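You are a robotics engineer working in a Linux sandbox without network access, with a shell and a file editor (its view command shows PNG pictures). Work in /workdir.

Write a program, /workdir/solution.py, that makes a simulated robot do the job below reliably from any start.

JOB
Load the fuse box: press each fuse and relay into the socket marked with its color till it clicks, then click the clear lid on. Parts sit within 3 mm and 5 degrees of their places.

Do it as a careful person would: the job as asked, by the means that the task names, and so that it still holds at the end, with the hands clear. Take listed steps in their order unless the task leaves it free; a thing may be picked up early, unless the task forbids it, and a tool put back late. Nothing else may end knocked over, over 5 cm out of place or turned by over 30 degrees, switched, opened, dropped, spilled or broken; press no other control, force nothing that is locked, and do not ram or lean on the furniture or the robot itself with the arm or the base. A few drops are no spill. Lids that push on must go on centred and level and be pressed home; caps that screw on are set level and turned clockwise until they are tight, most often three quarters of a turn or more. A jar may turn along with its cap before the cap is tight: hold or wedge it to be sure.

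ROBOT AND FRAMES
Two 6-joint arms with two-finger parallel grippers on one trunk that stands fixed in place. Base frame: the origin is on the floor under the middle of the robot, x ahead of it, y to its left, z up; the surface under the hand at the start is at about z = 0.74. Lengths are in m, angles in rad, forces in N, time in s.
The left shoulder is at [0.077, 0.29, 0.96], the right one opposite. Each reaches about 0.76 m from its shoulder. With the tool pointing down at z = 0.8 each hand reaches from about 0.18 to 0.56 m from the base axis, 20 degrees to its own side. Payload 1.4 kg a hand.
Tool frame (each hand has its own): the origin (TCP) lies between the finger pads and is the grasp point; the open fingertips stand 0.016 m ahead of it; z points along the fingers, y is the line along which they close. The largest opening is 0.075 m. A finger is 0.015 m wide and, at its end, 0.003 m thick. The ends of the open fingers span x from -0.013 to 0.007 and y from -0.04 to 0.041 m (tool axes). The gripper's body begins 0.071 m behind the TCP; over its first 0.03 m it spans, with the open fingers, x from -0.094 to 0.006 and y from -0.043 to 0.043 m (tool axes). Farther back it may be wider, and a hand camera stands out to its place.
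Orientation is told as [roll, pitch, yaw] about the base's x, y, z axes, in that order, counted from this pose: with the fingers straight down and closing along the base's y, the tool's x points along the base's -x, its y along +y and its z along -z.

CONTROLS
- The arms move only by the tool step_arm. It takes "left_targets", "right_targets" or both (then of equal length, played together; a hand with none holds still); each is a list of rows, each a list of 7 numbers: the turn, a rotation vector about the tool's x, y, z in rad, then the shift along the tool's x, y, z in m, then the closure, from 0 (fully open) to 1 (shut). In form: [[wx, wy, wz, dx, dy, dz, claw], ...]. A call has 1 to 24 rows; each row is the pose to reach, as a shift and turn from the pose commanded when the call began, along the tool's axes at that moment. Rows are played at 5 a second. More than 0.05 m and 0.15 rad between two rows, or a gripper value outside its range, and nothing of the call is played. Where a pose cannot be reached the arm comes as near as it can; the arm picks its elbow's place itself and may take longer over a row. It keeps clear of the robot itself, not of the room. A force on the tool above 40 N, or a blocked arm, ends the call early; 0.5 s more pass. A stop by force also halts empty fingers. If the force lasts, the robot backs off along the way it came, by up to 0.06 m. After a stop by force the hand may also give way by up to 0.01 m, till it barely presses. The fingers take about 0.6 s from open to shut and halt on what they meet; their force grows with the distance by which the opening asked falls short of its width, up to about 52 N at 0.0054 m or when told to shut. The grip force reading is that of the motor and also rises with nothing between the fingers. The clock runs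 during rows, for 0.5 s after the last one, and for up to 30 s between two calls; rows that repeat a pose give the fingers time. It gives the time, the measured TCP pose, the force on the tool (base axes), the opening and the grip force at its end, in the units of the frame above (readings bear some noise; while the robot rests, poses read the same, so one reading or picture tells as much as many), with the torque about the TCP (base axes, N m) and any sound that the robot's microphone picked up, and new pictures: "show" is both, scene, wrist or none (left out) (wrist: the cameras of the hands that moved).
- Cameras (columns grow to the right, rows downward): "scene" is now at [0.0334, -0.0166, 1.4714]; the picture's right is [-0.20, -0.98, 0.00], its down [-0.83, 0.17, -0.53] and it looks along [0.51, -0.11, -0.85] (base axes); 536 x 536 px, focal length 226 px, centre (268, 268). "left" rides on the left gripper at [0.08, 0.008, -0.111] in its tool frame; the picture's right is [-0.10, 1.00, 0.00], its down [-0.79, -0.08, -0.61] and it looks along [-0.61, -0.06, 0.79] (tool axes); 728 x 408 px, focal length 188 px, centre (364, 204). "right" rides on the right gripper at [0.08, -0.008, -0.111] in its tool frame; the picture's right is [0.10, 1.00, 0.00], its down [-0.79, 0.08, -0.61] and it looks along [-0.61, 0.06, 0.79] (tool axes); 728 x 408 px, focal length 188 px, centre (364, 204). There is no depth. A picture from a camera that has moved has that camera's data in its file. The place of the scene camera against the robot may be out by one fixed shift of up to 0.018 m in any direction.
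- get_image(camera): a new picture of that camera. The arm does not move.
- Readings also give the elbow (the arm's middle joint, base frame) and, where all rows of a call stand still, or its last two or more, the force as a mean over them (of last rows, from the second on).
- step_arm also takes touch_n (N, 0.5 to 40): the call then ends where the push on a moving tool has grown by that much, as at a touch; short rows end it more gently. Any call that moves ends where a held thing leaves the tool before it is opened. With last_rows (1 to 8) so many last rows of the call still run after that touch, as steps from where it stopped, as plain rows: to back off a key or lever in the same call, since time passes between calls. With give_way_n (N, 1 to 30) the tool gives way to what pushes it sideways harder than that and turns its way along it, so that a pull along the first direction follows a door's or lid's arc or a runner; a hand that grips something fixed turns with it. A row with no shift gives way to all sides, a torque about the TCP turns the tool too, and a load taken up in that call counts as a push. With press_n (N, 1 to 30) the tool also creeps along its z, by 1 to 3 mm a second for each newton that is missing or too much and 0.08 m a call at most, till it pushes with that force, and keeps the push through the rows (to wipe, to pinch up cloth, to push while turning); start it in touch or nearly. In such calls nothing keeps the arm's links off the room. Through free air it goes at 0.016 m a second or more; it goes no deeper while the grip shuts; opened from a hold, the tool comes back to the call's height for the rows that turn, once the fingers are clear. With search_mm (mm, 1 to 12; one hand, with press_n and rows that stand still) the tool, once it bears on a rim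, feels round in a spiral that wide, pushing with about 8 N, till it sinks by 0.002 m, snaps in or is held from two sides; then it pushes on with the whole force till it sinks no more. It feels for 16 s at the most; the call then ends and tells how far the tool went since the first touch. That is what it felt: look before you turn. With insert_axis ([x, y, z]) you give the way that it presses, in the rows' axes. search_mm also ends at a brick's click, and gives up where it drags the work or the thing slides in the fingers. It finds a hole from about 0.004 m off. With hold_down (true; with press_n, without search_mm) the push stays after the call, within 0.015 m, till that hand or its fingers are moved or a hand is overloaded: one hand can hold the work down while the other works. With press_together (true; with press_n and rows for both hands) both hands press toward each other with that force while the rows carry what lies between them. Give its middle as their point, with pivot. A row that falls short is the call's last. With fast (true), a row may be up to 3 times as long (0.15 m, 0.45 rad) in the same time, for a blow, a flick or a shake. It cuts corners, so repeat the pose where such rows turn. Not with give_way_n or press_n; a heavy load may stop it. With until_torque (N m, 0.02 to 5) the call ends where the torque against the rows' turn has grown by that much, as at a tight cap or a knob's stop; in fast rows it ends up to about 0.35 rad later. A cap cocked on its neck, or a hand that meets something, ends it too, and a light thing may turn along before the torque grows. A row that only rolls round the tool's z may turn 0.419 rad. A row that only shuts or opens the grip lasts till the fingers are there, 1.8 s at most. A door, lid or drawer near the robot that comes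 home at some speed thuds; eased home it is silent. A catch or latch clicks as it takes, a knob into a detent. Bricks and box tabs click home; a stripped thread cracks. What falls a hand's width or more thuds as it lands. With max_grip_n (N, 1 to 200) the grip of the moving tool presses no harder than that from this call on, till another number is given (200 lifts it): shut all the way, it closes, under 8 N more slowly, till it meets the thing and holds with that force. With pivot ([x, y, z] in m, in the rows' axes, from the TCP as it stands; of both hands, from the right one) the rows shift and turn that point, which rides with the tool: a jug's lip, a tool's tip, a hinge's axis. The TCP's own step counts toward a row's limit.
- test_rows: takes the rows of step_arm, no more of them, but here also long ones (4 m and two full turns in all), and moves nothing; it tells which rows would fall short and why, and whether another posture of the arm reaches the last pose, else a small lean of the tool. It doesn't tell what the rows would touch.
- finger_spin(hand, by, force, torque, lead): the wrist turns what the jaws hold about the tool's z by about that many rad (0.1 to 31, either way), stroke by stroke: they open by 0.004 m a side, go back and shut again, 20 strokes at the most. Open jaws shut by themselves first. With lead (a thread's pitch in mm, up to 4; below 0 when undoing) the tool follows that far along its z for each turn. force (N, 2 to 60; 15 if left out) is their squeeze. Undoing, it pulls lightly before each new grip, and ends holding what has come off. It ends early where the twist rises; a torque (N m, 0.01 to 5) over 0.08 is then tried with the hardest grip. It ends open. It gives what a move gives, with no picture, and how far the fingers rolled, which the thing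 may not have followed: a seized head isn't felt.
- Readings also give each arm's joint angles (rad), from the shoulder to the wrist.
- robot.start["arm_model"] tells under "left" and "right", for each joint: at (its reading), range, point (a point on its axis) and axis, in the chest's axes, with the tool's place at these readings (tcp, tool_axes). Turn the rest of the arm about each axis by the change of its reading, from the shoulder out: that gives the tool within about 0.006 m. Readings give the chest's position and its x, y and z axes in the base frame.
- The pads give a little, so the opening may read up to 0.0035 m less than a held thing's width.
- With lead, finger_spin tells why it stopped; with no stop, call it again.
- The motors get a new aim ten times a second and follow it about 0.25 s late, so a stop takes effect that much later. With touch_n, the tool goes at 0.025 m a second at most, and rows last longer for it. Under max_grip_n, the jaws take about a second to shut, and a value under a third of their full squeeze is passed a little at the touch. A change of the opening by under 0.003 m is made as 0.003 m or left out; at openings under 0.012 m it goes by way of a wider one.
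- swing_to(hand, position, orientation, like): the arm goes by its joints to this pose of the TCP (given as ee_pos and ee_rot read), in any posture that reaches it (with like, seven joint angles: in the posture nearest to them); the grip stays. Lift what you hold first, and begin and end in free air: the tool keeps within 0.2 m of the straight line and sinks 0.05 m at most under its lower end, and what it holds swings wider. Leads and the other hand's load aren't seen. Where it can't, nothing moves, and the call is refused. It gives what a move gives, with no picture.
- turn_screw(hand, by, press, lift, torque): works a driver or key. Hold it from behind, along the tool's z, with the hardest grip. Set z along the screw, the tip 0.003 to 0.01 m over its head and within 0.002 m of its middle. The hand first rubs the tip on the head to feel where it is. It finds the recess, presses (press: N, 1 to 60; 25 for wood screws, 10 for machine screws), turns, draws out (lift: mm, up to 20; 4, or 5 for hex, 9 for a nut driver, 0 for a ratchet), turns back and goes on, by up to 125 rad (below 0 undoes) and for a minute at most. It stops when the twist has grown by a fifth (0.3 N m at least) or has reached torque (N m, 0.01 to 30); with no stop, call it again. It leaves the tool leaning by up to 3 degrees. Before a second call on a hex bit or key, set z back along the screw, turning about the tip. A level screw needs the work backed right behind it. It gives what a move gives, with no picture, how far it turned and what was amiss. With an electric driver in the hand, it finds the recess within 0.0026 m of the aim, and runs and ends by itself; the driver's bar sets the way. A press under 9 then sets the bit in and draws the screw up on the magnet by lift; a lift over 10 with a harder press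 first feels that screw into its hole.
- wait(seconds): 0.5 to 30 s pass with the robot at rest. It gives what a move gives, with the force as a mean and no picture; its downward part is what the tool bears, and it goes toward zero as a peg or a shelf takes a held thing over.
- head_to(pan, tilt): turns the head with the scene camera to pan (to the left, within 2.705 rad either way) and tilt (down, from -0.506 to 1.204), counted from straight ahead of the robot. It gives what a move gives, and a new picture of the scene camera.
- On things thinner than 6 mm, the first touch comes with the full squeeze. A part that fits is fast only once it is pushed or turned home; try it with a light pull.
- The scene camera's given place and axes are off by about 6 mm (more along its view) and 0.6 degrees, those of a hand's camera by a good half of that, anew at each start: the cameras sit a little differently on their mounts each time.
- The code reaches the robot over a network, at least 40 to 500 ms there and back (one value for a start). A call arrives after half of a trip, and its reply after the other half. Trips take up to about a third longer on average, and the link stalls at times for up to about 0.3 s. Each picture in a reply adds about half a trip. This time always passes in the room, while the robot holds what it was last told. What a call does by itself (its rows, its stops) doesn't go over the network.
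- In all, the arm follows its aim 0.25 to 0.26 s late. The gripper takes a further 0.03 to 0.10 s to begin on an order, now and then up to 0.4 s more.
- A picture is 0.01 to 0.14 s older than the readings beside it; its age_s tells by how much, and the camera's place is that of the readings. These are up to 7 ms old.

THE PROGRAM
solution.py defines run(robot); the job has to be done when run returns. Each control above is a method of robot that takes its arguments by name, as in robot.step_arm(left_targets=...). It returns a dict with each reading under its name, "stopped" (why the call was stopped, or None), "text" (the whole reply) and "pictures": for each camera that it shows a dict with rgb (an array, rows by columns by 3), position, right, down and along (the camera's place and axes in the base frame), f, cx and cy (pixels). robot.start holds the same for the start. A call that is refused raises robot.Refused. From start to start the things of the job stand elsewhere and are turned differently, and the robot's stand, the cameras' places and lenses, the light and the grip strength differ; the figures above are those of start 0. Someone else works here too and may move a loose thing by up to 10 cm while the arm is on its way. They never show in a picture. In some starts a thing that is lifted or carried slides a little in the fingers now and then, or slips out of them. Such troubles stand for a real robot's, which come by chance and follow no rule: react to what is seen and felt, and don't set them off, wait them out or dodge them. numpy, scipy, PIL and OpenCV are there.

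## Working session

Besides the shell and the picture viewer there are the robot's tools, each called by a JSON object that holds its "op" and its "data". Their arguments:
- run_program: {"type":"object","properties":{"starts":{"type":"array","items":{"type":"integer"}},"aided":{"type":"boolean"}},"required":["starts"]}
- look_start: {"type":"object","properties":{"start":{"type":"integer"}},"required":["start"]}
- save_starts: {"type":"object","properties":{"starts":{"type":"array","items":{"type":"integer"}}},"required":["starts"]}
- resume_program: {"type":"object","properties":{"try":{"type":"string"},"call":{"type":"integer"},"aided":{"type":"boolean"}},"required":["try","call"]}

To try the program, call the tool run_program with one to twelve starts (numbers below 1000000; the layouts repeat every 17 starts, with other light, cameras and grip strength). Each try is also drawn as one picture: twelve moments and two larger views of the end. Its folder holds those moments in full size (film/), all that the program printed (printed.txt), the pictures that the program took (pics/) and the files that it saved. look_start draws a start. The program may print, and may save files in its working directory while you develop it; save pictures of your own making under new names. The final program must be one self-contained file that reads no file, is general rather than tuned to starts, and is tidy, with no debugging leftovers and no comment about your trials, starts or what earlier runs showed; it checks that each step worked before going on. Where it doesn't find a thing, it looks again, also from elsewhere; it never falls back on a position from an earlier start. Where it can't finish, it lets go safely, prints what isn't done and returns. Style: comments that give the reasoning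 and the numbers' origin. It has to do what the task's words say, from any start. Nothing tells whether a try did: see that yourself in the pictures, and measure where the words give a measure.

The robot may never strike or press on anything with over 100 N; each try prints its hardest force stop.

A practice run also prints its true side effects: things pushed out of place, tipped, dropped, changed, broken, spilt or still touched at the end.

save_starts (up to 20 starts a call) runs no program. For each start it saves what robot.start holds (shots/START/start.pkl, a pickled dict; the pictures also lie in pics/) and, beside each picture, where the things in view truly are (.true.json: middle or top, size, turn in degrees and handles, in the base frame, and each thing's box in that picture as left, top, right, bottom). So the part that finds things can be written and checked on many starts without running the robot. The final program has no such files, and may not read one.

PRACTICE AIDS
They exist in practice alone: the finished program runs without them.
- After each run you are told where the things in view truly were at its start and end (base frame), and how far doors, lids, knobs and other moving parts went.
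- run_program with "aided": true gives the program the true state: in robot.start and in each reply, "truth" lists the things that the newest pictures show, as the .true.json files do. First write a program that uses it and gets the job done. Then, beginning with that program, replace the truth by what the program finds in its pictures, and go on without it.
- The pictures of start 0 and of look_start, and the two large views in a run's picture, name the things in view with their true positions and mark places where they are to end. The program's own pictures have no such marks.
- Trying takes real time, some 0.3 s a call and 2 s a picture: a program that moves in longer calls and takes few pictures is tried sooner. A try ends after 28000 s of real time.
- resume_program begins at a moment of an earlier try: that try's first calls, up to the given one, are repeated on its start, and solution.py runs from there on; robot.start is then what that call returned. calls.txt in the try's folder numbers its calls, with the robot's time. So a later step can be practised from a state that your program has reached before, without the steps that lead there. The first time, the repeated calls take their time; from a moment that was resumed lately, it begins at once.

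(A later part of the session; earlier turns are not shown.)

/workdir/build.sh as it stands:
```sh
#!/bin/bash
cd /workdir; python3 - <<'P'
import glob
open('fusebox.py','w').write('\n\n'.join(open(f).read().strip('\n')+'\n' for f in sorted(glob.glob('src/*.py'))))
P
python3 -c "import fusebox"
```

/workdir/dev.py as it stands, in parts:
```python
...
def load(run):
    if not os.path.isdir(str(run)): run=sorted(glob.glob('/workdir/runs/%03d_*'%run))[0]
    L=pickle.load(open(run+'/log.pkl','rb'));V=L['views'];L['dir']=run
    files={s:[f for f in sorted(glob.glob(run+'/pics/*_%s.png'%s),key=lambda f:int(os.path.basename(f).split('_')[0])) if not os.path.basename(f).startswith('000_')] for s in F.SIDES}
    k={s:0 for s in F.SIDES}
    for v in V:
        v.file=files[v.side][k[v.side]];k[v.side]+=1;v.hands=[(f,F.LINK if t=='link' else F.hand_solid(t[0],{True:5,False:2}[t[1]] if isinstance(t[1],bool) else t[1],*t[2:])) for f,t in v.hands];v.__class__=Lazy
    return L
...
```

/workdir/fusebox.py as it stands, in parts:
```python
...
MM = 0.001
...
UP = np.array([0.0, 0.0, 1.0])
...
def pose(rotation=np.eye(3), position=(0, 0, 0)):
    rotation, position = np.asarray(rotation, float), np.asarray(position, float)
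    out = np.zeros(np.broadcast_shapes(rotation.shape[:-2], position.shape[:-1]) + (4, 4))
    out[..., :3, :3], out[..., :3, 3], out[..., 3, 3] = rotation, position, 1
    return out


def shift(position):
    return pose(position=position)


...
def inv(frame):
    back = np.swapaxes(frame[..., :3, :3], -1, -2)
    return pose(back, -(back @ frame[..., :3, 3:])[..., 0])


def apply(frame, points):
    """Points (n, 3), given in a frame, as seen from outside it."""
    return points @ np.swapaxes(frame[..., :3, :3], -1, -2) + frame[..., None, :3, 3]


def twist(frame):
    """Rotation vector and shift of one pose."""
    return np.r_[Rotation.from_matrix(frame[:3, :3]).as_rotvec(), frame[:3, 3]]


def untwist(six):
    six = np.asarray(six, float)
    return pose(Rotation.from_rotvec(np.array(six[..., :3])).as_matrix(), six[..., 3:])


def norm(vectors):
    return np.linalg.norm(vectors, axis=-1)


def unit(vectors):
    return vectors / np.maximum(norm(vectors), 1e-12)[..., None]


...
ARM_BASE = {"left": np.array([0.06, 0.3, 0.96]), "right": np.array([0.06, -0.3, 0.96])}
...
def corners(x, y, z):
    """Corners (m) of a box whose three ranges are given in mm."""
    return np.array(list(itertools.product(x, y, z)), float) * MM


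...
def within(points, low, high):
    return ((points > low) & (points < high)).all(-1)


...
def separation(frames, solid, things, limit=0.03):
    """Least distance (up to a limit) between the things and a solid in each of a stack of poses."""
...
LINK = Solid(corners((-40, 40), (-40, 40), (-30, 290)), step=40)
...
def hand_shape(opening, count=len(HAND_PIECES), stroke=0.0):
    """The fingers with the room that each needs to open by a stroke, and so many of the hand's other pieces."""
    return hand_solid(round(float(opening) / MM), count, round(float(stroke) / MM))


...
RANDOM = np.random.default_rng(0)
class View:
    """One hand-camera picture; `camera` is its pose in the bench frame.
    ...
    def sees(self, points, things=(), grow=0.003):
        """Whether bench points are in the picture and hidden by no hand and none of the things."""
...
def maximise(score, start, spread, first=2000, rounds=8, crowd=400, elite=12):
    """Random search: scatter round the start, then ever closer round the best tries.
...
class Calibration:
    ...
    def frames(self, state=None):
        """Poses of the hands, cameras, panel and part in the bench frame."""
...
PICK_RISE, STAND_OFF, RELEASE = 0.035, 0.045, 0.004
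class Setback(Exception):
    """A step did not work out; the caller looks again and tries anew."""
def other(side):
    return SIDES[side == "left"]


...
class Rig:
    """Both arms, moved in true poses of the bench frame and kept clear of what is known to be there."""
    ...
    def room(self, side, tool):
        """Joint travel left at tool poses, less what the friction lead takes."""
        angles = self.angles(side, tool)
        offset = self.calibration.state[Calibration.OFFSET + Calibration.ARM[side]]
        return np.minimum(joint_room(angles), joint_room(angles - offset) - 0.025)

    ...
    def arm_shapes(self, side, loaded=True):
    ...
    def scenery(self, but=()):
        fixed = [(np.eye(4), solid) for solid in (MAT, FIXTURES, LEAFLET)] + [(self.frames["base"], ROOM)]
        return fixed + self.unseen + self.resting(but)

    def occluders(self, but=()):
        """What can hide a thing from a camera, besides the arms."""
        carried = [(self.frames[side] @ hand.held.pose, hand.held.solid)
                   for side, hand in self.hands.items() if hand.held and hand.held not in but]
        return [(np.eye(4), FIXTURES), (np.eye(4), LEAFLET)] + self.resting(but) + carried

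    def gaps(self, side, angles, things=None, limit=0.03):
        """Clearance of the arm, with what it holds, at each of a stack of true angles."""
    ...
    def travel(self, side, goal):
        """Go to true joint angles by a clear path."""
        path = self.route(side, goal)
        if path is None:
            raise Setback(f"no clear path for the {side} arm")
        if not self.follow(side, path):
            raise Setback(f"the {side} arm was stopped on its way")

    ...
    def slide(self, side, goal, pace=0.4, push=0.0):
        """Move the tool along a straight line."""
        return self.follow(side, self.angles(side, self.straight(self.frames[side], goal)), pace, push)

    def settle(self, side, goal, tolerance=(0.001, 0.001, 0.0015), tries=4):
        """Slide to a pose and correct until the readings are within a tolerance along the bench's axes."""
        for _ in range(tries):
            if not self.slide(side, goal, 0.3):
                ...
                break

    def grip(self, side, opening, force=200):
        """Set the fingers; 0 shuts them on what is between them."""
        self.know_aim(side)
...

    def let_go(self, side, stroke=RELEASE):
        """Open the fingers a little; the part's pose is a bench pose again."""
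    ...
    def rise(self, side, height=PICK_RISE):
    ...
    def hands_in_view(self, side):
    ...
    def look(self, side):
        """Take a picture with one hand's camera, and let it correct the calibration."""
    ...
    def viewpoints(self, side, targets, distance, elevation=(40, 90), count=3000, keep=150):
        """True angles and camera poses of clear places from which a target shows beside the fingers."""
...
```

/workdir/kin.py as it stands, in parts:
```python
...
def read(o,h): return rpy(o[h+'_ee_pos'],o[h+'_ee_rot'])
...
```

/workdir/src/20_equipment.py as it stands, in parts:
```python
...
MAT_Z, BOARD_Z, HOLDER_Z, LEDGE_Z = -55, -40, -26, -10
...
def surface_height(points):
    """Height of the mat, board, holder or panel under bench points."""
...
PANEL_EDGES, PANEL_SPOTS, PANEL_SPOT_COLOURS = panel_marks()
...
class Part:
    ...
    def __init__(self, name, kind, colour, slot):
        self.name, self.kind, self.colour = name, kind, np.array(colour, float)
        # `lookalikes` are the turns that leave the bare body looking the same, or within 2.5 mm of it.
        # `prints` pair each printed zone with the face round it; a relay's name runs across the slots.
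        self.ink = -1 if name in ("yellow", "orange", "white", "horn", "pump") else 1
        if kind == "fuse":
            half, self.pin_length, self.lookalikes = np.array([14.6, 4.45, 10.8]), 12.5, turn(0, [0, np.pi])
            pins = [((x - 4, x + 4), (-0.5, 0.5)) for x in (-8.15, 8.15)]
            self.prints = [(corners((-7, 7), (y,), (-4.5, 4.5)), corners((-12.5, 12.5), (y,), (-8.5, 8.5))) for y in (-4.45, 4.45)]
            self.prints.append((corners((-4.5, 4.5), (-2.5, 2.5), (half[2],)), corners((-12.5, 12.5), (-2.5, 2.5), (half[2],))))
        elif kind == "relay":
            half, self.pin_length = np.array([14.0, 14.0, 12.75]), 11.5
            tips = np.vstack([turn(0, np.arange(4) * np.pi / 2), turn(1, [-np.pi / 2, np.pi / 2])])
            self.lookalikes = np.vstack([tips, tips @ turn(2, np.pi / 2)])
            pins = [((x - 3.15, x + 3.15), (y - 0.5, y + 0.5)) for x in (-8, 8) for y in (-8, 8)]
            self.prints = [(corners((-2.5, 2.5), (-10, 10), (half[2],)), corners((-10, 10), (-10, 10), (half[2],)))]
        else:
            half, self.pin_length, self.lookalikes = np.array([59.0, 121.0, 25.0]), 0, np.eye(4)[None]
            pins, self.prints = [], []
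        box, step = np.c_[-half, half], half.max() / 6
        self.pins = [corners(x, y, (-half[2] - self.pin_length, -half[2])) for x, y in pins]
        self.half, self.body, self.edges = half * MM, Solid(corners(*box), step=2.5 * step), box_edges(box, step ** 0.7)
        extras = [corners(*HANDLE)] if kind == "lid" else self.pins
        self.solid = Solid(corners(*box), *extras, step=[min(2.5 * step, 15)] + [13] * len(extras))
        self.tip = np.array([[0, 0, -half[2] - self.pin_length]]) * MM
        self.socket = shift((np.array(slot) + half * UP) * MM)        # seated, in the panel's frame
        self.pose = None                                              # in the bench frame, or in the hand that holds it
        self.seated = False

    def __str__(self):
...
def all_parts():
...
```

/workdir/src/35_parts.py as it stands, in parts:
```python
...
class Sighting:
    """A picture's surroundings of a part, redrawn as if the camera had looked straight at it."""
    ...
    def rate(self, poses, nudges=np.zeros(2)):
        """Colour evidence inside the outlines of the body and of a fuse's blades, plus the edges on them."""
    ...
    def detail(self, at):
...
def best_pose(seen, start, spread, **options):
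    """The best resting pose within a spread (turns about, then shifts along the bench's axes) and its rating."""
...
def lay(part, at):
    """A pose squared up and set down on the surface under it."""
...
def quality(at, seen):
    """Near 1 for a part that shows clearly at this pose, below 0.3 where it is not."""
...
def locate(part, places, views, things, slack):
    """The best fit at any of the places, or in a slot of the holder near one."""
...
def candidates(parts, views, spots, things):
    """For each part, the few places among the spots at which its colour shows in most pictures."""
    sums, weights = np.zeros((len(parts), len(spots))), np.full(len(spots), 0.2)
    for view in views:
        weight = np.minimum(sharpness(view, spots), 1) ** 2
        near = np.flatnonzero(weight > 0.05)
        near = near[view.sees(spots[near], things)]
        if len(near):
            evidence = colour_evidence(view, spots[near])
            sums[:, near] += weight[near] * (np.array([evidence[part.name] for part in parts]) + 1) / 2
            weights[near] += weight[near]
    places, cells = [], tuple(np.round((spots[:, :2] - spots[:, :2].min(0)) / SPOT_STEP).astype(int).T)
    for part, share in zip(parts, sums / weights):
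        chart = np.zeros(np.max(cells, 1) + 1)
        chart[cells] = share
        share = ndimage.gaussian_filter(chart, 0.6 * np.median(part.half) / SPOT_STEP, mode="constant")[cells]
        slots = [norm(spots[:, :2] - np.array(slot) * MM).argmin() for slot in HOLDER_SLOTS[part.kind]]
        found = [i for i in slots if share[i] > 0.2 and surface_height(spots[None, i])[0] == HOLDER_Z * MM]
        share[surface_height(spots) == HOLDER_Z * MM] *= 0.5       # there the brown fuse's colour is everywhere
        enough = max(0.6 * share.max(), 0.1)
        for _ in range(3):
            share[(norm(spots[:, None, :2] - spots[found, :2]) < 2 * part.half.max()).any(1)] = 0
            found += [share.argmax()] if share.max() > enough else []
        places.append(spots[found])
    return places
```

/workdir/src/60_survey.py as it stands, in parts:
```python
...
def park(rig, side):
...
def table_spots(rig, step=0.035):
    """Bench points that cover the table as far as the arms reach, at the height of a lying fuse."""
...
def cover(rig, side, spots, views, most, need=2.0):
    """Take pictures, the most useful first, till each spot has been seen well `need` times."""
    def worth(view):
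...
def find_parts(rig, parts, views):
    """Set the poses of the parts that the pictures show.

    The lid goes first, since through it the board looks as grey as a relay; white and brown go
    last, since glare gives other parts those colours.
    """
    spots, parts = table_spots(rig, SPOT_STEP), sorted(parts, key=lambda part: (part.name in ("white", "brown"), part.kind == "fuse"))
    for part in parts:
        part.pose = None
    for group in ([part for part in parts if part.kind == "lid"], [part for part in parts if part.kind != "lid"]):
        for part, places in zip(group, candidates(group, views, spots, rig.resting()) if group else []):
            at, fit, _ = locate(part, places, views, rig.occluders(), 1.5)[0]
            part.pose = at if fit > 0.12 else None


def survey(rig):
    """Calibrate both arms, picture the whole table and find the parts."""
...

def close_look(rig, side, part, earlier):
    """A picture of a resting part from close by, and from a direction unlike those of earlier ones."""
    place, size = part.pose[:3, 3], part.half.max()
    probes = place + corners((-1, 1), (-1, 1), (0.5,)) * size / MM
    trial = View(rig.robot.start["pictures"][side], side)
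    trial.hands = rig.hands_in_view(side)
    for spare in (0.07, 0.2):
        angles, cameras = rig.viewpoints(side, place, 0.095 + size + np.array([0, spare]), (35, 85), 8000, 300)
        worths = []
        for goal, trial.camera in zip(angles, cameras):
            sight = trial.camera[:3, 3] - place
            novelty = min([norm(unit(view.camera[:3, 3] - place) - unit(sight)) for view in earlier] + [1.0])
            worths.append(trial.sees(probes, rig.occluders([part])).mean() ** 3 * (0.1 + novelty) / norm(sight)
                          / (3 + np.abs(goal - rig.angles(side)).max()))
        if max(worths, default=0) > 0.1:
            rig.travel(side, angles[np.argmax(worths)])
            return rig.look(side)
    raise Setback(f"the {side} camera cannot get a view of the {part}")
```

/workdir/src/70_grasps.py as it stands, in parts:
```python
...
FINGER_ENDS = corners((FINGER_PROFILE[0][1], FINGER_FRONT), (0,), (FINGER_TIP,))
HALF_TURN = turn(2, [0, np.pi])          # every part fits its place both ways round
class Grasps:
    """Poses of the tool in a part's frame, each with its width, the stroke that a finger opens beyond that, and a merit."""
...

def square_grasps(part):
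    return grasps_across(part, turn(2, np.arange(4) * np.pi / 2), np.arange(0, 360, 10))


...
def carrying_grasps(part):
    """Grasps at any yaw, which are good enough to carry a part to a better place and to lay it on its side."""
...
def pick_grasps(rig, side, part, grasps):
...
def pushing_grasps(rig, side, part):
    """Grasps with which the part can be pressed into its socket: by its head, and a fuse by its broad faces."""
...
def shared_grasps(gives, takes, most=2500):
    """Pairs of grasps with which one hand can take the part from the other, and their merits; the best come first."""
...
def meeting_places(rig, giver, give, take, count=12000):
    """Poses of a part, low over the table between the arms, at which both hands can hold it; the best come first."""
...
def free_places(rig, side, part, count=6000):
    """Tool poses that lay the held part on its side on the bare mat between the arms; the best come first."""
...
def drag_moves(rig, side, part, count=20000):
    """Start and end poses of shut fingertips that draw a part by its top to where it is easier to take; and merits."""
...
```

```bash
cd /workdir && python3 - <<'P'
s=open('src/60_survey.py').read()
old=s[s.index('def close_look('):]
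new='''def aim_camera(rig, side, place, distance, elevation, merit):
    """Bring a camera to the clear viewpoint of a place that `merit` rates best, for the least travel."""
    trial = View(rig.robot.start["pictures"][side], side)
    own, others = rig.hands_in_view(side)[:1], rig.arm_shapes(other(side), False)
    for spare in (0.07, 0.2):
        angles, cameras = rig.viewpoints(side, place, distance + np.array([0, spare]), elevation, 12000, 300)
        merits = []
        for goal, trial.camera in zip(angles, cameras):
            trial.hands = own + [(inv(trial.camera) @ frame, solid) for frame, solid in others]
            merits.append(merit(trial) / norm(trial.camera[:3, 3] - place) / (3 + np.abs(goal - rig.angles(side)).max()))
        if max(merits, default=0) > 0.1:
            return rig.travel(side, angles[np.argmax(merits)])
    raise Setback(f"the {side} camera finds no viewpoint")


def close_look(rig, side, part, earlier):
    """A picture of a resting part from close by, and from a direction unlike those of earlier ones."""
    place, size, things = part.pose[:3, 3], part.half.max(), rig.occluders([part])
    probes = place + corners((-1, 1), (-1, 1), (0.5,)) * size / MM

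    def merit(view):
        sight = unit(view.camera[:3, 3] - place)
        novelty = min([norm(unit(old.camera[:3, 3] - place) - sight) for old in earlier] + [1.0])
        return view.sees(probes, things).mean() ** 3 * (0.1 + novelty)

    aim_camera(rig, side, place, 0.095 + size, (35, 85), merit)
    return rig.look(side)


def nearer_side(rig, place):
    """The arm to look at a place with. The left one does most of the picking, so it is favoured."""
    left, right = (norm(apply(rig.frames["base"], ARM_BASE[side][None])[0] - place) for side in SIDES)
    return "left" if left < max(right, 0.62) else "right"


def search(rig, part):
    """Find a part anew: first round the place where it was last, then on the whole table."""
    spots = table_spots(rig)
    for radius in (0.15, 2.0) if part.pose is not None else (2.0,):
        near = spots[norm(spots - (0 if part.pose is None else part.pose[:3, 3])) < radius]
        sides, views = np.array([nearer_side(rig, spot) for spot in near]), []
        for side in np.unique(sides).tolist():
            park(rig, other(side))
            views += cover(rig, side, near[sides == side], views, 6)
        find_parts(rig, [part], views)
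        if part.pose is not None:
            return
    part.decoys = []
    raise Setback(f"the {part} is nowhere to be seen")


def inspect(rig, part):
    """Make sure of a resting part's pose in pictures from close by, searching for it if it has gone."""
    for _ in range(4):
        if part.pose is None:
            search(rig, part)
        side, views = nearer_side(rig, part.pose[:3, 3]), []
        park(rig, other(side))
        while len(views) < 5:
            views.append(close_look(rig, side, part, views))
            if len(views) > 1:
                at, part.fit, lead = locate(part, [part.pose[:3, 3]], views, rig.occluders([part]), 0.7)[0]
                # Bare metal and glare pass for a faint white or grey part, so those have to show better.
                found = part.fit > {"white": 0.6, "horn": 0.42}.get(part.name, 0.18)
                if found:
                    moved, part.pose = norm(at[:3, 3] - part.pose[:3, 3]) > 0.012, at
                    if (lead > 300 and not moved) or len(views) == 5:
                        return
                elif len(views) > 2 or part.fit < 0.1:
                    break
        part.decoys.append(part.pose[:3, 3])
        search(rig, part)
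    raise Setback(f"the {part} does not show clearly")
'''
s=s.replace(old,new)
s=s.replace('''            at, fit, _ = locate(part, places, views, rig.occluders(), 1.5)[0]
''','''            places = [place for place in places if all(norm(place - decoy) > 0.025 for decoy in part.decoys)]
            at, fit, _ = locate(part, places, views, rig.occluders(), 1.5)[0]
''')
open('src/60_survey.py','w').write(s)
s=open('src/20_equipment.py').read()
s=s.replace('''        self.seated = False
''','''        self.seated, self.fit, self.decoys = False, 0.0, []           # how clearly it last showed; where it turned out not to be
''')
open('src/20_equipment.py','w').write(s)
s=open('src/35_parts.py').read()
s=s.replace('''        share[surface_height(spots) == HOLDER_Z * MM] *= 0.5       # there the brown fuse's colour is everywhere
''','''        # The holder has the brown fuse's colour all over, and the panel with its foot plate that of grey and white parts.
        share[(surface_height(spots) == HOLDER_Z * MM) | within(spots[:, :2], (-0.085, -0.16), (0.085, 0.16))] *= 0.5
''')
open('src/35_parts.py','w').write(s)
P
cat > src/80_steps.py <<'P'
# ---------------------------------------------------------------- handling the fuses and relays

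def squared(part, in_hand):
    """A pose in the hand as the pads leave it: midway between them, with a face flat on each."""
    axis = in_hand[:3, np.abs(in_hand[1, :3]).argmax()]
    axis = axis * np.sign(axis[1])
    swing = untwist(np.r_[unit(np.cross(axis, [0, 1, 0])) * np.arccos(min(axis[1], 1)), 0, 0, 0])
    return pose(swing[:3, :3] @ in_hand[:3, :3], in_hand[:3, 3] * [1, 0, 1])


def measure(rig, side, views, doubt):
    """Fit the held part's pose in the hand to pictures; `doubt` scales how far it may have slid or turned.

    Returns how well it fits (up to 1).
    """
    part, tool = rig.hands[side].held, rig.frames[side]
    sigma = np.array([0.02, 0.07 * doubt, 0.02, 0.002 * doubt, 0.0008, 0.002 * doubt])
    start = part.pose

    def placed(steps):
        moved = untwist(steps * sigma)
        return pose(moved[..., :3, :3] @ start[:3, :3], start[:3, 3] + moved[..., :3, 3])

    steps = np.zeros(6)
    for width in (1.5, 0.5):
        seen = [Sighting(view, part, tool @ part.pose, rig.occluders([part])) for view in views]
        steps, _ = maximise(lambda tries: sum(one.rate(tool @ placed(tries)) for one in seen) - 8 * (tries ** 2).sum(1),
                            steps, width * np.eye(6), first=1200, crowd=150)
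        part.pose = placed(steps)
    # Only clear signs overrule what the close looks told of the part's direction.
    options = part.pose @ part.lookalikes
    scores = np.array([sum(one.detail(tool @ option) for one in seen) for option in options])
    best = (scores - np.where(part.lookalikes[:, 2, 2] > 0.5, 15 * (part.lookalikes[:, 0, 0] < 0.5), 400)).argmax()
    part.pose = options[best]
    return quality(tool @ part.pose, seen)


def pick(rig, side, part, grasp, force=200):
    """Take a resting part from above, after a last look that it is still there."""
    hand = rig.hands[side]
    park(rig, other(side))
    rig.grip(side, grasp.widths + 2 * grasp.strokes)
    rig.travel(side, rig.angles(side, shift(UP * PICK_RISE) @ part.pose @ grasp.poses))
    seen = [Sighting(rig.look(side), part, part.pose, rig.occluders([part]))]
    if seen[0].worth(part.pose) > 200:
        at, _ = best_pose(seen, part.pose, (0, 0, 0.03, 0.002, 0.002, 0), first=300, rounds=5, crowd=60, elite=5)
        if quality(at, seen) < 0.25 * part.fit - 0.05 or norm(at[:3, 3] - part.pose[:3, 3]) > 0.008:
            raise Setback(f"the {part} is not where it was")
        part.pose[:3, 3] += 0.7 * (at - part.pose)[:3, 3]
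    goal = part.pose @ grasp.poses
    clear = apply(part.pose, part.body.box)[:, 2].max() + 0.003 - apply(goal, FINGER_ENDS)[:, 2].min()
    rig.settle(side, shift(UP * np.clip(clear, 0.004, 0.025)) @ goal, (0.0015, 0.0015, 0.003), 3)
    rig.settle(side, shift(UP * -0.0005) @ goal, (0.003, 0.003, 0.002), 2)
    if rig.frames[side][2, 3] > goal[2, 3] + 0.004:
        raise Setback(f"the {side} fingers came down on something beside the {part}")
    rig.grip(side, 0, force)
    # The pads give by up to 3.5 mm; a skew part may turn to its least width.
    if not (grasp.widths - 0.005 if force == 200 else 0.005) < hand.opening < grasp.widths + 0.003:
        rig.grip(side, grasp.widths + 2 * grasp.strokes)
        raise Setback(f"the {side} fingers did not shut on the {part}")
    hand.held, part.pose, part.decoys = part, inv(rig.frames[side]) @ part.pose, []
    if force == 200:
        part.pose = squared(part, part.pose)
    if not rig.rise(side):
        raise Setback(f"the {part} did not come free")


def lay_down(rig, side):
    """Put the held part on the bare mat, where it is easy to take again."""
    part = rig.hands[side].held
    park(rig, other(side))
    tools = free_places(rig, side, part)
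    if not len(tools):
        raise Setback(f"there is no free place for the {part}")
    tool = tools[np.abs(rig.angles(side, tools[:8]) - rig.angles(side)).max(1).argmin()]
    rig.travel(side, rig.angles(side, shift(UP * PICK_RISE) @ tool))
    rig.settle(side, tool, (0.01, 0.01, 0.002), 2)
    rig.let_go(side, 2.5 * RELEASE)
    part.pose = lay(part, part.pose)
    rig.rise(side)


def drag(rig, side, part, start, end):
    """Draw a part along by pressing the shut fingertips on its top; the rubber grips better than the table."""
    park(rig, other(side))
    rig.grip(side, 0)
    rig.travel(side, rig.angles(side, shift(UP * 0.025) @ start))
    rig.look(side)
    rig.settle(side, shift(UP * 0.004) @ start, (0.002, 0.002, 0.004), 3)
    rig.slide(side, start, 0.1, 4.0)
    rig.slide(side, end, 0.15, 4.0)
    part.pose = shift((rig.frames[side] - start)[:3, 3] * [1, 1, 0]) @ part.pose
    rig.rise(side)


def best_meeting(rig, giver, gives, takes):
    """The best two grasps for a hand-over that both arms can reach: (merit, give, take, places); or None."""
    gives, takes, merits = shared_grasps(gives, takes)
    for k in range(min(len(merits), 12)):
        places = meeting_places(rig, giver, gives.poses[k], takes.poses[k])
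        if len(places):
            return merits[k], gives[k], takes[k], places


def hand_over(rig, giver):
    """Pass the held part to the other hand, which takes it by its head."""
    taker, part = other(giver), rig.hands[giver].held
    pushing, take = pushing_grasps(rig, taker, part), None
    for _ in range(4):
        give = Grasps(inv(part.pose)[None], grip_width(part, part.pose)[None], np.zeros(1), np.zeros(1))
        # Once the hands face each other, a grasp near the first one saves moving both again.
        near = [] if take is None else shared_grasps(give, pushing[np.abs(pushing.poses - take.poses)[:, :3, :3].max((1, 2)) < 0.2])[1]
        near = near[rig.room(taker, rig.frames[giver] @ part.pose @ near.poses) > 0.04] if len(near) else []
        if len(near):
            break
        meeting = best_meeting(rig, giver, give, pushing)
        if not meeting:
            raise Setback(f"the {part} cannot be handed over as it is held")
        _, _, take, places = meeting
        if taker != giver and rig.gaps(giver, rig.angles(giver, places[:1] @ give.poses))[0] < rig.TRAVEL_MARGIN:
            park(rig, taker)
        rig.travel(giver, rig.angles(giver, places[0] @ give.poses[0]))
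        rig.grip(taker, take.widths + 4 * RELEASE)
        rig.travel(taker, rig.angles(taker, rig.frames[giver] @ part.pose @ take.poses @ shift(-UP * STAND_OFF)))
        if measure(rig, giver, [rig.look(side) for side in SIDES], 1.5) < 0.08:
            raise Setback(f"the {part} does not show in the {giver} hand")
    else:
        raise Setback(f"the hands do not agree on the {part}")
    take, at = near[0], rig.frames[giver] @ part.pose
    rig.settle(taker, at @ take.poses @ shift(-UP * 0.02), (0.002,) * 3, 2)
    rig.settle(taker, at @ take.poses, (0.0015,) * 3, 3)
    rig.grip(taker, 0)
    if abs(rig.hands[taker].opening + 0.001 - take.widths) > 0.004:
        rig.grip(taker, take.widths + 4 * RELEASE)
        rig.slide(taker, rig.frames[taker] @ shift(-UP * STAND_OFF))
        raise Setback(f"the {taker} fingers did not shut on the {part}")
    rig.let_go(giver)
    rig.hands[taker].held, part.pose = part, squared(part, inv(rig.frames[taker]) @ part.pose)
    rig.slide(giver, rig.frames[giver] @ shift(-UP * STAND_OFF))


def watch(rig, side, part, at):
    """Bring a free hand's camera to where it sees a part side-on, with the panel's marks round it."""
    probes = apply(at, np.vstack(part.pins + [part.body.box]) * 1.1)
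    marks, things = apply(rig.frames["panel"], PANEL_SPOTS), rig.occluders([part])

    def merit(view):
        sight = unit(view.camera[:3, 3] - at[:3, 3]) @ at[:3, :3]
        return (view.sees(probes, things).mean() ** 2 * (0.1 + sight[1] ** 2) * (1.1 - sight[2] ** 2)
                * min(view.sees(marks, things).sum() / 90, 1) ** 2 * 3)

    aim_camera(rig, side, at[:3, 3], 0.09, (12, 60), merit)


def insert(rig, side):
    """Press the held part into its socket, with both cameras on it."""
    part, watcher = rig.hands[side].held, other(side)

    def tool(height, aside=(0, 0)):
        """The tool's pose with the part that high over its seat, whichever way round is easier."""
        tools = rig.frames["panel"] @ shift([*aside, height]) @ part.socket @ HALF_TURN @ inv(part.pose)
        return tools[rig.room(side, tools).argmax()]

    def height():
        return (inv(rig.frames["panel"] @ part.socket) @ rig.frames[side] @ part.pose)[2, 3]

    def check(doubt):
        if measure(rig, side, [rig.look(watcher), rig.look(side)], doubt) < 0.08:
            raise Setback(f"the {part} does not show in the {side} hand")
        if rig.room(side, tool(0)) < 0 or separation(tool(0)[None], hand_shape(rig.hands[side].opening), rig.scenery())[0] < 0:
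            raise Setback(f"the {part} sits too awkwardly in the {side} hand")

    pins, aside = part.pin_length * MM, (0, 0)
    if rig.gaps(side, rig.angles(side, tool(pins + 0.014)[None]), rig.arm_shapes(watcher))[0] < 0.03:
        park(rig, watcher)
    rig.travel(side, rig.angles(side, tool(pins + 0.014)))
    watch(rig, watcher, part, rig.frames["panel"] @ shift(UP * (pins + 0.005)) @ part.socket)
    check(2.0)
    for _ in range(5):
        rig.settle(side, tool(pins + 0.004), (0.002,) * 3, 2)
        check(0.7)
        rig.settle(side, tool(pins + 0.002, aside), (0.0007, 0.0005, 0.0015))
        rig.slide(side, tool(pins - 0.006, aside), 0.08, 1.5)
        if height() < pins - 0.003:
            break
        # The pins stand on the rim. Pictures that misled once may do so again, so the next try goes a little aside.
        rig.rise(side, 0.007)
        aside = RANDOM.normal(size=2) * 0.001
    else:
        raise Setback(f"the {part} does not find its socket")
    for most in (20, 28, 36):
        for force in np.linspace(0.4, 1, 3) * most:
            if not rig.slide(side, tool(0), 0.3, force):
                break
        rig.slide(side, tool(0), 0.3)
        measure(rig, side, [rig.look(watcher), rig.look(side)], 1.0)
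        if height() < 0.002:
            break
    else:
        raise Setback(f"the {part} does not click home")
    rig.let_go(side)
    part.pose, part.seated = rig.frames["panel"] @ part.socket, True
    rig.rise(side)
P
cat > src/90_job.py <<'P'
# ---------------------------------------------------------------- the job

def advance(rig, part):
    """Take a resting part to its socket, or else to a place from which that can be done."""
    inspect(rig, part)
    pushing, plans = {side: pushing_grasps(rig, side, part) for side in SIDES}, []
    for side in SIDES:
        direct = pick_grasps(rig, side, part, pushing[side]).best(1)
        if len(direct):
            plans.append((direct.merits[0] + 3, side, direct[0], False))
        elif len(pushing[other(side)]):
            meeting = best_meeting(rig, side, pick_grasps(rig, side, part, square_grasps(part)), pushing[other(side)])
            plans += [(meeting[0], side, meeting[1], True)] if meeting else []
    merit, side, grasp, passed = max(plans, key=lambda plan: plan[0], default=(0, None, None, None))
    if merit > 4.5:
        pick(rig, side, part, grasp)
        if passed:
            hand_over(rig, side)
        insert(rig, other(side) if passed else side)
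    else:
        relocate(rig, part)


def relocate(rig, part):
    """Carry a part to the free mat; one that no hand can take well is drawn nearer first."""
    grasps = carrying_grasps(part)
    plans = [(best.merits[0], side, best[0]) for side in SIDES for best in [pick_grasps(rig, side, part, grasps).best(1)] if len(best)]
    merit, side, grasp = max(plans, key=lambda plan: plan[0], default=(0, None, None))
    if merit < 1.0:
        moves = [(merits.max(), hand, starts[merits.argmax()], ends[merits.argmax()])
                 for hand in SIDES for starts, ends, merits in [drag_moves(rig, hand, part)] if len(merits)]
        if moves:
            _, hand, start, end = max(moves, key=lambda move: move[0])
            return drag(rig, hand, part, start, end)
    if not plans:
        raise Setback(f"neither hand can get at the {part}")
    pick(rig, side, part, grasp, 20)
    lay_down(rig, side)


def recover(rig):
    """After a setback: empty the hands and bring them clear."""
    for side in sorted(SIDES, key=lambda side: rig.hands[side].held is not None):
        for step in (rig.rise, lambda side: lay_down(rig, side) if rig.hands[side].held else None, lambda side: park(rig, side)):
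            try:
                step(side)
            except Setback as setback:
                print(setback)


def attempt(rig, step, part):
    try:
        step(rig, part)
    except Setback as setback:
        print(setback)
        recover(rig)


def load_parts(rig):
    # From right to left, so that seated parts never hide the next socket from the left camera.
    parts = sorted((part for part in rig.loose if part.kind != "lid"), key=lambda part: part.socket[1, 3])
    for _ in range(3):
        for part in parts:
            for _ in range(4):
                if not part.seated:
                    attempt(rig, advance, part)


def run(robot):
    rig = Rig(robot)
    rig.loose = all_parts()
    survey(rig)
    load_parts(rig)
P
python3 - <<'P'
s=open('/workdir/src/70_grasps.py').read()
s=s.replace('''def square_grasps(part):''','''def grip_width(part, in_hand):
    return np.ptp(part.solid.points @ in_hand[1, :3])


def square_grasps(part):''')
open('/workdir/src/70_grasps.py','w').write(s)
P
./build.sh
```

```text
(no output)
```

```bash
cd /workdir && cat > hooks.py <<'P'
"""dev only: logging round the robot"""
import sys,os,time,pickle,copy,traceback;sys.path.insert(0,'/workdir')
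import fusebox as F,numpy as np
np.set_printoptions(precision=1,suppress=True,linewidth=200)
KEYS={'taken',"right joints allow a turn about the tool's z of","left joints allow a turn about the tool's z of",'left_mean force','right_mean force'}
START=int(os.getcwd().split('start')[-1]) if 'start' in os.getcwd() else -1
R=[None]
class Proxy:
    def __init__(s,robot): s.r=robot;s.Refused=robot.Refused;s.start=robot.start;s.n=0;s.t=0;s.truth={};s.calls=[];s.note(robot.start);R[0]=s
    def note(s,o):
        s.t=o.get('t',s.t);s.last=o
        for x in o.get('truth') or []: s.truth[x['name']]=dict(x,n=s.n)
    def __getattr__(s,k):
        f=getattr(s.r,k)
        def g(**kw):
            s.n+=1
            try: o=f(**kw)
            except s.Refused as e: log('REFUSED',k,str(e)[:200]);raise
            s.note(o)
            new=set(o)-KEYS
            if new: KEYS.update(new);log('new keys',{k:o[k] for k in new}) if s.n>3 else 0
            if o.get('stopped') or any(w in o['text'] for w in('out of reach','click','thud','sound','crack')):
                log('!',o.get('stopped'),[l[:200] for l in o['text'].split('\n') if any(w in l for w in('out of reach','sound','click','thud','crack'))])
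            return o
        return g
def log(*a): print('[%d %.0f]'%(R[0].n,R[0].t),*a,flush=True)
def strip(v):
    v=copy.copy(v);v.rgb=None;v.hands=[(f,s.tag) for f,s in v.hands if hasattr(s,'tag')];return v
VIEWS=[];EVENTS=[]
_hs=F.hand_solid
def hs(*a):
    s=_hs(*a);s.tag=a;return s
F.hand_solid=hs;F.LINK.tag='link'
def world(rig,p):
    for s,h in rig.hands.items():
        if h.held is p: return rig.frames[s]@p.pose
    return p.pose
def true(p):
    T=R[0].truth;t=T.get({'fuse':p.name+' maxi fuse','relay':p.name+' relay','lid':'fuse box lid'}[p.kind])
    if t is None or 'black fuse panel' not in T: return None
    return dict(t,c=np.array(t['centre'])-T['black fuse panel']['centre']-[0,0,.02])
def err(rig,p):
    t,at=true(p),world(rig,p)
    if at is None: return 'None'
    if t is None: return 'at%s'%(at[:3,3]*1e3).round()
    c=F.apply(at,np.array([[0,0,-p.pin_length/2e3+.006*(p.kind=='lid')]]))[0]
    return 'at%s e%s tilt %.0f/%d%s'%((c*1e3).round(),(c-t['c'])*1e3,np.degrees(np.arccos(np.clip(at[2,2],-1,1))),t['tilt'],' old'*(t['n']<R[0].n))
_look=F.Rig.look
def look(rig,side,*a,**k):
    before=rig.frames[side];v=_look(rig,side,*a,**k);v.n=rig.robot.n;v.innov=F.twist(F.inv(before)@rig.frames[side])*1e3;v.index=len(VIEWS)
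    v.frames={k:np.array(x) for k,x in rig.frames.items()};v.open={s:h.opening for s,h in rig.hands.items()}
    v.parts={p.name:None if p.pose is None else np.array(world(rig,p)) for p in rig.loose};v.true={p.name:true(p) for p in rig.loose}
    if F.norm(v.innov[3:])>4 and rig.robot.t>110: log('  innov',side,v.innov[3:],v.found)
    VIEWS.append(strip(v));return v
F.Rig.look=look
def wrap(name,before=None,after=None):
    if not hasattr(F,name): return
    f=getattr(F,name)
    def g(*a,**k):
        c=before(*a,**k) if before else None
        o=f(*a,**k)
        if after: after(c,o,*a,**k)
        return o
    setattr(F,name,g)
def gd(g):
    G=g.poses;return 'w%.0f s%.0f m%.1f y%s z%s p%s'%(g.widths*1e3,g.strokes*1e3,g.merits,G[:3,1].round(1),G[:3,2].round(1),(G[:3,3]*1e3).round())
wrap('inspect',lambda rig,p:len(VIEWS),lambda c,o,rig,p:log('INSPECT',p,'v%d-%d q%.2f'%(c,len(VIEWS)-1,p.fit),err(rig,p)))
wrap('search',lambda rig,p:log(' search',p,'q%.2f'%p.fit),lambda c,o,rig,p:log(' found',err(rig,p)))
wrap('pick',lambda rig,s,p,g,*a:log(' pick',s,gd(g),a),lambda c,o,rig,s,p,*a:log(' picked w%.1f'%(rig.hands[s].opening*1e3),err(rig,p)))
wrap('lay_down',lambda rig,s:rig.hands[s].held,lambda p,o,rig,s:log(' laid',err(rig,p)))
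wrap('drag',lambda rig,s,p,a,b:log(' drag',s,(b-a)[:3,3]*1e3,err(rig,p)),lambda c,o,rig,s,p,*a:log(' dragged',err(rig,p)))
wrap('hand_over',lambda rig,s:rig.hands[s].held,lambda p,o,rig,s:log(' passed w%.1f'%(rig.hands[F.other(s)].opening*1e3),(F.inv(p.pose)[:3,3]*1e3).round(),F.inv(p.pose)[:3,2].round(1),err(rig,p)))
wrap('insert',lambda rig,s:rig.hands[s].held,lambda p,o,rig,s:log(' SEATED',p,err(rig,p)))
def m_after(c,o,rig,s,views,doubt):
    p=rig.hands[s].held;d=F.twist(F.pose(p.pose[:3,:3]@c[:3,:3].T,p.pose[:3,3]-c[:3,3]))
    EVENTS.append(dict(kind='measure',side=s,views=[v.index for v in views],name=p.name,before=c,after=p.pose.copy(),tool=rig.frames[s].copy(),true=true(p),doubt=doubt,seated=[q.name for q in rig.loose if q.seated]))
    log('  measure#%d q%.2f d'%(len(EVENTS)-1,o),d[:3]/F.DEG,d[3:]*1e3,err(rig,p),' '.join('%.2f'%v.found.get('panel',0) for v in views))
wrap('measure',lambda rig,s,*a:rig.hands[s].held.pose.copy(),m_after)
def checkpoint(rig):
    r,rig.robot=rig.robot,None;pickle.dump(rig,open('ck%d.pkl'%r.n,'wb'));rig.robot=r;save(truth=r.truth)
def restore(robot,path):
    rig=pickle.load(open(path,'rb'));rig.robot=robot;robot.n=int(path.split('ck')[-1][:-4]);robot.start=dict(robot.start,pictures=pickle.load(open('/workdir/shots/0/start.pkl','rb'))['pictures'])
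    for p,q in zip(rig.loose,F.all_parts()): p.__dict__={**q.__dict__,**{k:p.__dict__[k] for k in('pose','seated','fit','decoys')}}
    return rig
wrap('survey',None,lambda c,o,rig:(log('survey',[(p.name,err(rig,p)) for p in rig.loose if p.pose is None or (true(p) and F.norm(p.pose[:3,3]-true(p)['c'])>.015)]),checkpoint(rig)))
wrap('attempt',None,lambda c,o,rig,*a:checkpoint(rig))
def save(**kw): pickle.dump(dict(views=VIEWS,events=EVENTS,**kw),open('log.pkl','wb'))
P
cat > solution.py <<'P'
import sys;sys.path.insert(0,'/workdir')
from hooks import *
def run(robot):
    robot=Proxy(robot)
    try: main(robot)
    finally: save(truth=robot.truth)
def main(robot):
    rig=F.Rig(robot);rig.loose=F.all_parts();F.survey(rig)
    P={p.name:p for p in rig.loose}
    for n in {1:['white','pump','orange'],7:['red','brown','horn']}[START]:
        for k in range(1+(n=='red')): F.attempt(rig,F.advance,P[n])
P
```

```text
(no output)
```

{"op": "run_program", "data": {"starts": [1,7], "aided": true}}

```text
start 1: the program ran to its end; ended at 512 s after 237 calls; force stops 0; side effects: none; picture: runs/017_start1/film.png
truly, at the start (base frame, m): yellow maxi fuse middle [0.515, 0.045, 0.774], turned -90.0 degrees; green maxi fuse middle [0.387, -0.205, 0.752], turned 179.0 degrees; orange maxi fuse middle [0.515, -0.029, 0.774], turned -90.0 degrees; red maxi fuse middle [0.381, -0.087, 0.751], turned 150.0 degrees; blue maxi fuse middle [0.382, -0.143, 0.752], turned 180.0 degrees; brown maxi fuse middle [0.515, 0.008, 0.774], turned -90.0 degrees; white maxi fuse middle [0.366, -0.032, 0.744], turned -168.0 degrees; purple maxi fuse middle [0.673, 0.152, 0.744], turned 96.0 degrees; horn relay middle [0.669, 0.04, 0.769], turned 129.0 degrees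; fan relay middle [0.627, -0.122, 0.769], turned 121.0 degrees; pump relay middle [0.515, 0.161, 0.754], turned 50.0 degrees; fuse box lid middle [0.581, -0.548, 0.786], turned 117.0 degrees; black fuse panel middle [0.505, -0.23, 0.775], turned -90.0 degrees; fuse box parts board middle [0.545, -0.23, 0.754], turned -90.0 degrees; mailer leaflet middle [0.617, 0.66, 0.913], turned -90.0 degrees
truly, at the end (base frame, m): yellow maxi fuse middle [0.515, 0.045, 0.774], turned -90.0 degrees; green maxi fuse middle [0.386, -0.205, 0.752], turned 180.0 degrees; orange maxi fuse middle [0.487, -0.19, 0.8], turned -90.0 degrees; red maxi fuse middle [0.38, -0.087, 0.751], turned 150.0 degrees; blue maxi fuse middle [0.381, -0.143, 0.752], turned 180.0 degrees; brown maxi fuse middle [0.515, 0.008, 0.774], turned -90.0 degrees; white maxi fuse middle [0.487, -0.298, 0.8], turned -90.0 degrees; purple maxi fuse middle [0.673, 0.152, 0.744], turned 96.0 degrees; horn relay middle [0.669, 0.04, 0.769], turned 129.0 degrees; fan relay middle [0.627, -0.122, 0.769], turned 121.0 degrees; pump relay middle [0.302, 0.04, 0.754], turned -72.0 degrees; fuse box lid middle [0.581, -0.548, 0.786], turned 117.0 degrees; black fuse panel middle [0.505, -0.23, 0.775], turned -90.0 degrees; fuse box parts board middle [0.545, -0.23, 0.754], turned -90.0 degrees; fuse box leaflet middle [0.81, -0.23, 0.873], turned -90.0 degrees
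1  0.3] at[-20. -68.  27.] e[ 1.  -0.7  0. ] tilt 2/0 0.95 0.93
[75 167]   measure#2 q0.49 d [0.1 0.3 1.1] [-0.1 -0.1  0.2] at[-19. -68.  20.] e[ 1.3 -0.3 -0.4] tilt 1/3 0.95 0.92
[84 177]   measure#3 q0.50 d [0.  0.1 0.3] [ 0.7 -0.1  1. ] at[-17. -68.  19.] e[ 0.8 -0.7 -1.2] tilt 0/2 0.94 0.92
[91 187] new keys {'heard': 'snap'}
[95 190]   measure#4 q0.27 d [-0.5  4.1  1.1] [ 1.  -0.   0.8] at[-18. -68.   3.] e[ 0.4  0.1 -2.4] tilt 4/2 0.94 0.90
[97 194]  SEATED white fuse at[-17. -68.   5.] e[ 0.8  0.4 -0.4] tilt 0/1
[106 212] INSPECT pump relay v29-32 q0.61 at[ 10. 392. -41.] e[0.3 1.5 0. ] tilt 90/90
[106 212]  pick left w28 s8 m2.9 y[-0. -1.  0.] z[-0.6  0.   0.8] p[  5.  -0. -20.] ()
[114 226]  picked w26.9 at[ 11. 393.  -8.] e[1.5 0.7 0.5] tilt 90/90
[119 234]   measure#5 q0.26 d [0.5 0.3 0.8] [-2.  -1.1 -0.6] at[-74. 291.  55.] e[-0.7  0.5  0.6] tilt 75/75 0.67 1.00
[124 242]  passed w26.9 [ 0.  2. 19.] [-0.  -0.2 -1. ] at[-74. 291.  54.] e[-0.5  0.5  0.2] tilt 75/75
[131 264]   measure#6 q0.47 d [ 0.2  3.3 -1.4] [ 1.5 -0.2 -0.3] at[ 32. -73.  32.] e[ 1.4 -2.6  0.1] tilt 3/1 0.81 0.78
[146 328]   measure#7 q0.30 d [-1.1 -1.1 -2.2] [-1.7  0.1  1.3] at[ 31. -72.  23.] e[ 1.5  0.6 -1.4] tilt 1/2 0.80 0.94
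[158 359]   measure#8 q0.45 d [-16.8  -3.2 -89.1] [ 0.6  0.4 -0.9] at[ 31. -71.  20.] e[ 0.9 -0.5 -0.5] tilt 3/1 0.75 0.80
[169 381]   measure#9 q0.35 d [ 0.7 -2.5  1.8] [-1.  -1.7  0. ] at[ 33. -73.  21.] e[ 1.3 -1.4 -0. ] tilt 3/2 0.81 0.93
[176 388]   measure#10 q0.41 d [-10.    1.2 -89.1] [ 0.3  1.4 -0.2] at[ 32. -67.  23.] e[ 1.7 -0.  -0.6] tilt 1/4 0.79 0.94
[188 411]   measure#11 q0.31 d [-13.4   1.7 -91.2] [ 1.7 -1.1  0.5] at[ 30. -69.  21.] e[-0.3  1.5 -0.3] tilt 2/4 0.81 0.92
the pump relay does not find its socket
[205 456]  laid at[-210.  289.  -41.] e[-6.7 18.5  0. ] tilt 90/90
[210 469] INSPECT orange fuse v48-49 q1.07 at[ 10. 201. -21.] e[-0.   0.  -0.5] tilt 0/0
[210 469]  pick right w9 s8 m4.5 y[0. 1. 0.] z[ 0.5  0.  -0.9] p[-5.  0. 15.] ()
[218 486]  picked w8.2 at[  9. 199.   8.] e[ 0.7  0.1 -0. ] tilt 1/1
[222 494]   measure#12 q0.76 d [-0.1 -0.4 -0.2] [-0.  -0.2 -0.8] at[-18.  41.  29.] e[ 0.3 -0.2  0. ] tilt 0/1 0.82 0.94
[225 496]   measure#13 q0.72 d [0.1 0.5 0.9] [0.  0.2 0.4] at[-16.  40.  21.] e[ 0.5  0.  -1. ] tilt 0/1 0.82 0.94
[235 508]   measure#14 q0.52 d [-0.4  0.8  0.6] [ 0.8 -0.2 -0.6] at[-19.  40.   4.] e[-1.  -0.  -0.7] tilt 1/1 0.86 0.93
[237 512]  SEATED orange fuse at[-17.  40.   5.] e[ 0.8  0.4 -0.4] tilt 0/0

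start 7: the program ran to its end; ended at 480 s after 228 calls; force stops 0; side effects: none; picture: runs/017_start7/film.png
truly, at the start (base frame, m): yellow maxi fuse middle [0.515, 0.095, 0.774], turned -90.0 degrees; green maxi fuse middle [0.398, -0.091, 0.759], turned -169.0 degrees; orange maxi fuse middle [0.622, -0.118, 0.759], turned 7.0 degrees; red maxi fuse middle [0.374, -0.06, 0.744], turned 93.0 degrees; blue maxi fuse middle [0.363, -0.026, 0.744], turned -166.0 degrees; brown maxi fuse middle [0.515, 0.058, 0.774], turned -90.0 degrees; white maxi fuse middle [0.372, 0.057, 0.744], turned 121.0 degrees; purple maxi fuse middle [0.608, 0.18, 0.744], turned 134.0 degrees; horn relay middle [0.677, 0.138, 0.769], turned -86.0 degrees; fan relay middle [0.649, -0.237, 0.769], turned -135.0 degrees; pump relay middle [0.663, 0.073, 0.769], turned 153.0 degrees; fuse box lid middle [0.542, -0.507, 0.786], turned -95.0 degrees; black fuse panel middle [0.505, -0.18, 0.775], turned -90.0 degrees; fuse box parts board middle [0.545, -0.18, 0.754], turned -90.0 degrees; mailer leaflet middle [0.617, 0.71, 0.913], turned -90.0 degrees
truly, at the end (base frame, m): yellow maxi fuse middle [0.515, 0.095, 0.774], turned -90.0 degrees; green maxi fuse middle [0.398, -0.091, 0.759], turned -169.0 degrees; orange maxi fuse middle [0.622, -0.118, 0.759], turned 7.0 degrees; red maxi fuse middle [0.488, -0.167, 0.8], turned -90.0 degrees; blue maxi fuse middle [0.361, -0.025, 0.744], turned -110.0 degrees; brown maxi fuse middle [0.487, -0.221, 0.8], turned -90.0 degrees; white maxi fuse middle [0.372, 0.057, 0.744], turned 121.0 degrees; purple maxi fuse middle [0.608, 0.18, 0.744], turned 134.0 degrees; horn relay middle [0.274, 0.201, 0.754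], turned -17.0 degrees; fan relay middle [0.649, -0.237, 0.769], turned -135.0 degrees; pump relay middle [0.663, 0.073, 0.769], turned 154.0 degrees; fuse box lid middle [0.542, -0.507, 0.786], turned -95.0 degrees; black fuse panel middle [0.505, -0.18, 0.775], turned -90.0 degrees; fuse box parts board middle [0.545, -0.18, 0.754], turned -90.0 degrees
.4  0.1] tilt 2/1 0.80 0.96
[88 210]   measure#2 q0.69 d [ 0.1 -2.   0.8] [-0.2 -0.1 -0.2] at[-16.  14.  20.] e[0.3 0.5 1. ] tilt 2/2 0.83 0.96
[98 222]   measure#3 q0.70 d [ 0.   2.5 -0.2] [ 0.7 -0.1  0.7] at[-17.  13.  18.] e[0.1 0.4 0.3] tilt 2/4 0.84 0.97
[105 233] new keys {'heard': 'snap'}
[109 235]   measure#4 q0.67 d [-0.3 -1.2  0.3] [-0.1 -0.4  0.5] at[-17.  13.   4.] e[-0.1 -0.7 -0.5] tilt 1/2 0.84 0.94
[111 239]  SEATED red fuse at[-17.  13.   5.] e[ 0.6  0.4 -0.4] tilt 0/1
[118 253] INSPECT brown fuse v31-33 q0.22 at[ 10. 238. -21.] e[-0.   0.  -0.5] tilt 0/0
[118 253]  pick right w9 s8 m4.5 y[0. 1. 0.] z[ 0.5  0.  -0.9] p[-5.  0. 15.] ()
[128 275]  picked w8.1 at[  9. 236.   7.] e[ 1.3 -0.1 -0.2] tilt 1/1
[132 283]   measure#5 q0.30 d [-1.2 -0.3 -0. ] [-1.3 -0.2 -0.6] at[-17. -41.  29.] e[1.8 0.1 0.3] tilt 1/1 0.82 0.93
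[136 286]   measure#6 q0.29 d [-1.1  0.  -0. ] [ 0.8 -0.  -0.3] at[-21. -41.  18.] e[ 0.5  0.2 -0.2] tilt 1/2 0.82 0.92
[147 299]   measure#7 q0.34 d [-0.8  6.1 -1. ] [-0.2  0.8 -0.3] at[-18. -39.   5.] e[-0.3  0.6 -0.1] tilt 6/2 0.84 0.90
[149 304]  SEATED brown fuse at[-17. -41.   5.] e[ 0.6  0.3 -0.4] tilt 0/0
[154 314] INSPECT horn relay v41-42 q0.69 at[171. 319. -26.] e[-0.8  1.4  0. ] tilt 90/90
[154 314]  pick left w28 s8 m3.1 y[ 1. -0.  0.] z[-0.  -0.8  0.6] p[  0.   6. -17.] ()
[161 328]  picked w27.2 at[168. 319.  -2.] e[-0.6  1.9  0.4] tilt 91/91
[166 337]   measure#8 q0.38 d [ 0.2  5.7 -0.1] [-1.9  0.4 -0.8] at[-82. 190.  66.] e[1.  1.9 1.2] tilt 68/64 0.50 0.95
[172 347]  passed w27.6 [-3. -0. 18.] [ 0.3  0.  -0.9] at[-83. 189.  65.] e[1.  1.  0.1] tilt 68/64
[178 362]   measure#9 q0.36 d [ 1.4 13.4 -0.2] [-0.8 -1.2  0.4] at[26. 71. 28.] e[ 0.9 -0.2 -0.4] tilt 15/6 0.74 0.96
[182 367]   measure#10 q0.34 d [-54.4   6.2 -72.7] [ 1.4 -0.  -2.3] at[28. 70. 19.] e[-2.2 -0.2  0.8] tilt 7/11 0.77 0.86
[190 385]   measure#11 q0.38 d [-53.5  -4.1 -74.3] [ 1.  -0.1  1.3] at[34. 69. 22.] e[ 1.4 -2.7 -1.3] tilt 7/18 0.78 0.79
[203 410]   measure#12 q0.34 d [-53.1   5.1 -72.7] [-0.  -0.  -2.6] at[31. 70. 18.] e[-3.4 -0.7  1.3] tilt 5/12 0.79 0.93
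[211 429]   measure#13 q0.32 d [ 0.7 -6.4 -0.9] [-1.  -0.6  0.4] at[ 83.  93. 146.] e[ 1.7 -3.7  0.9] tilt 30/40 0.79 1.00
[217 442]   measure#14 q0.29 d [ 76.8  -4.1 -48.1] [-0.8 -0.6  0.4] at[ 86.  94. 139.] e[ 6.8 -4.4  8. ] tilt 107/33 0.78 0.98
the horn relay does not click home
[225 470] ! None ['heard: thud']
[226 472]  laid at[-156.  343.  -41.] e[ 74.6 -38.    0. ] tilt 90/90
```

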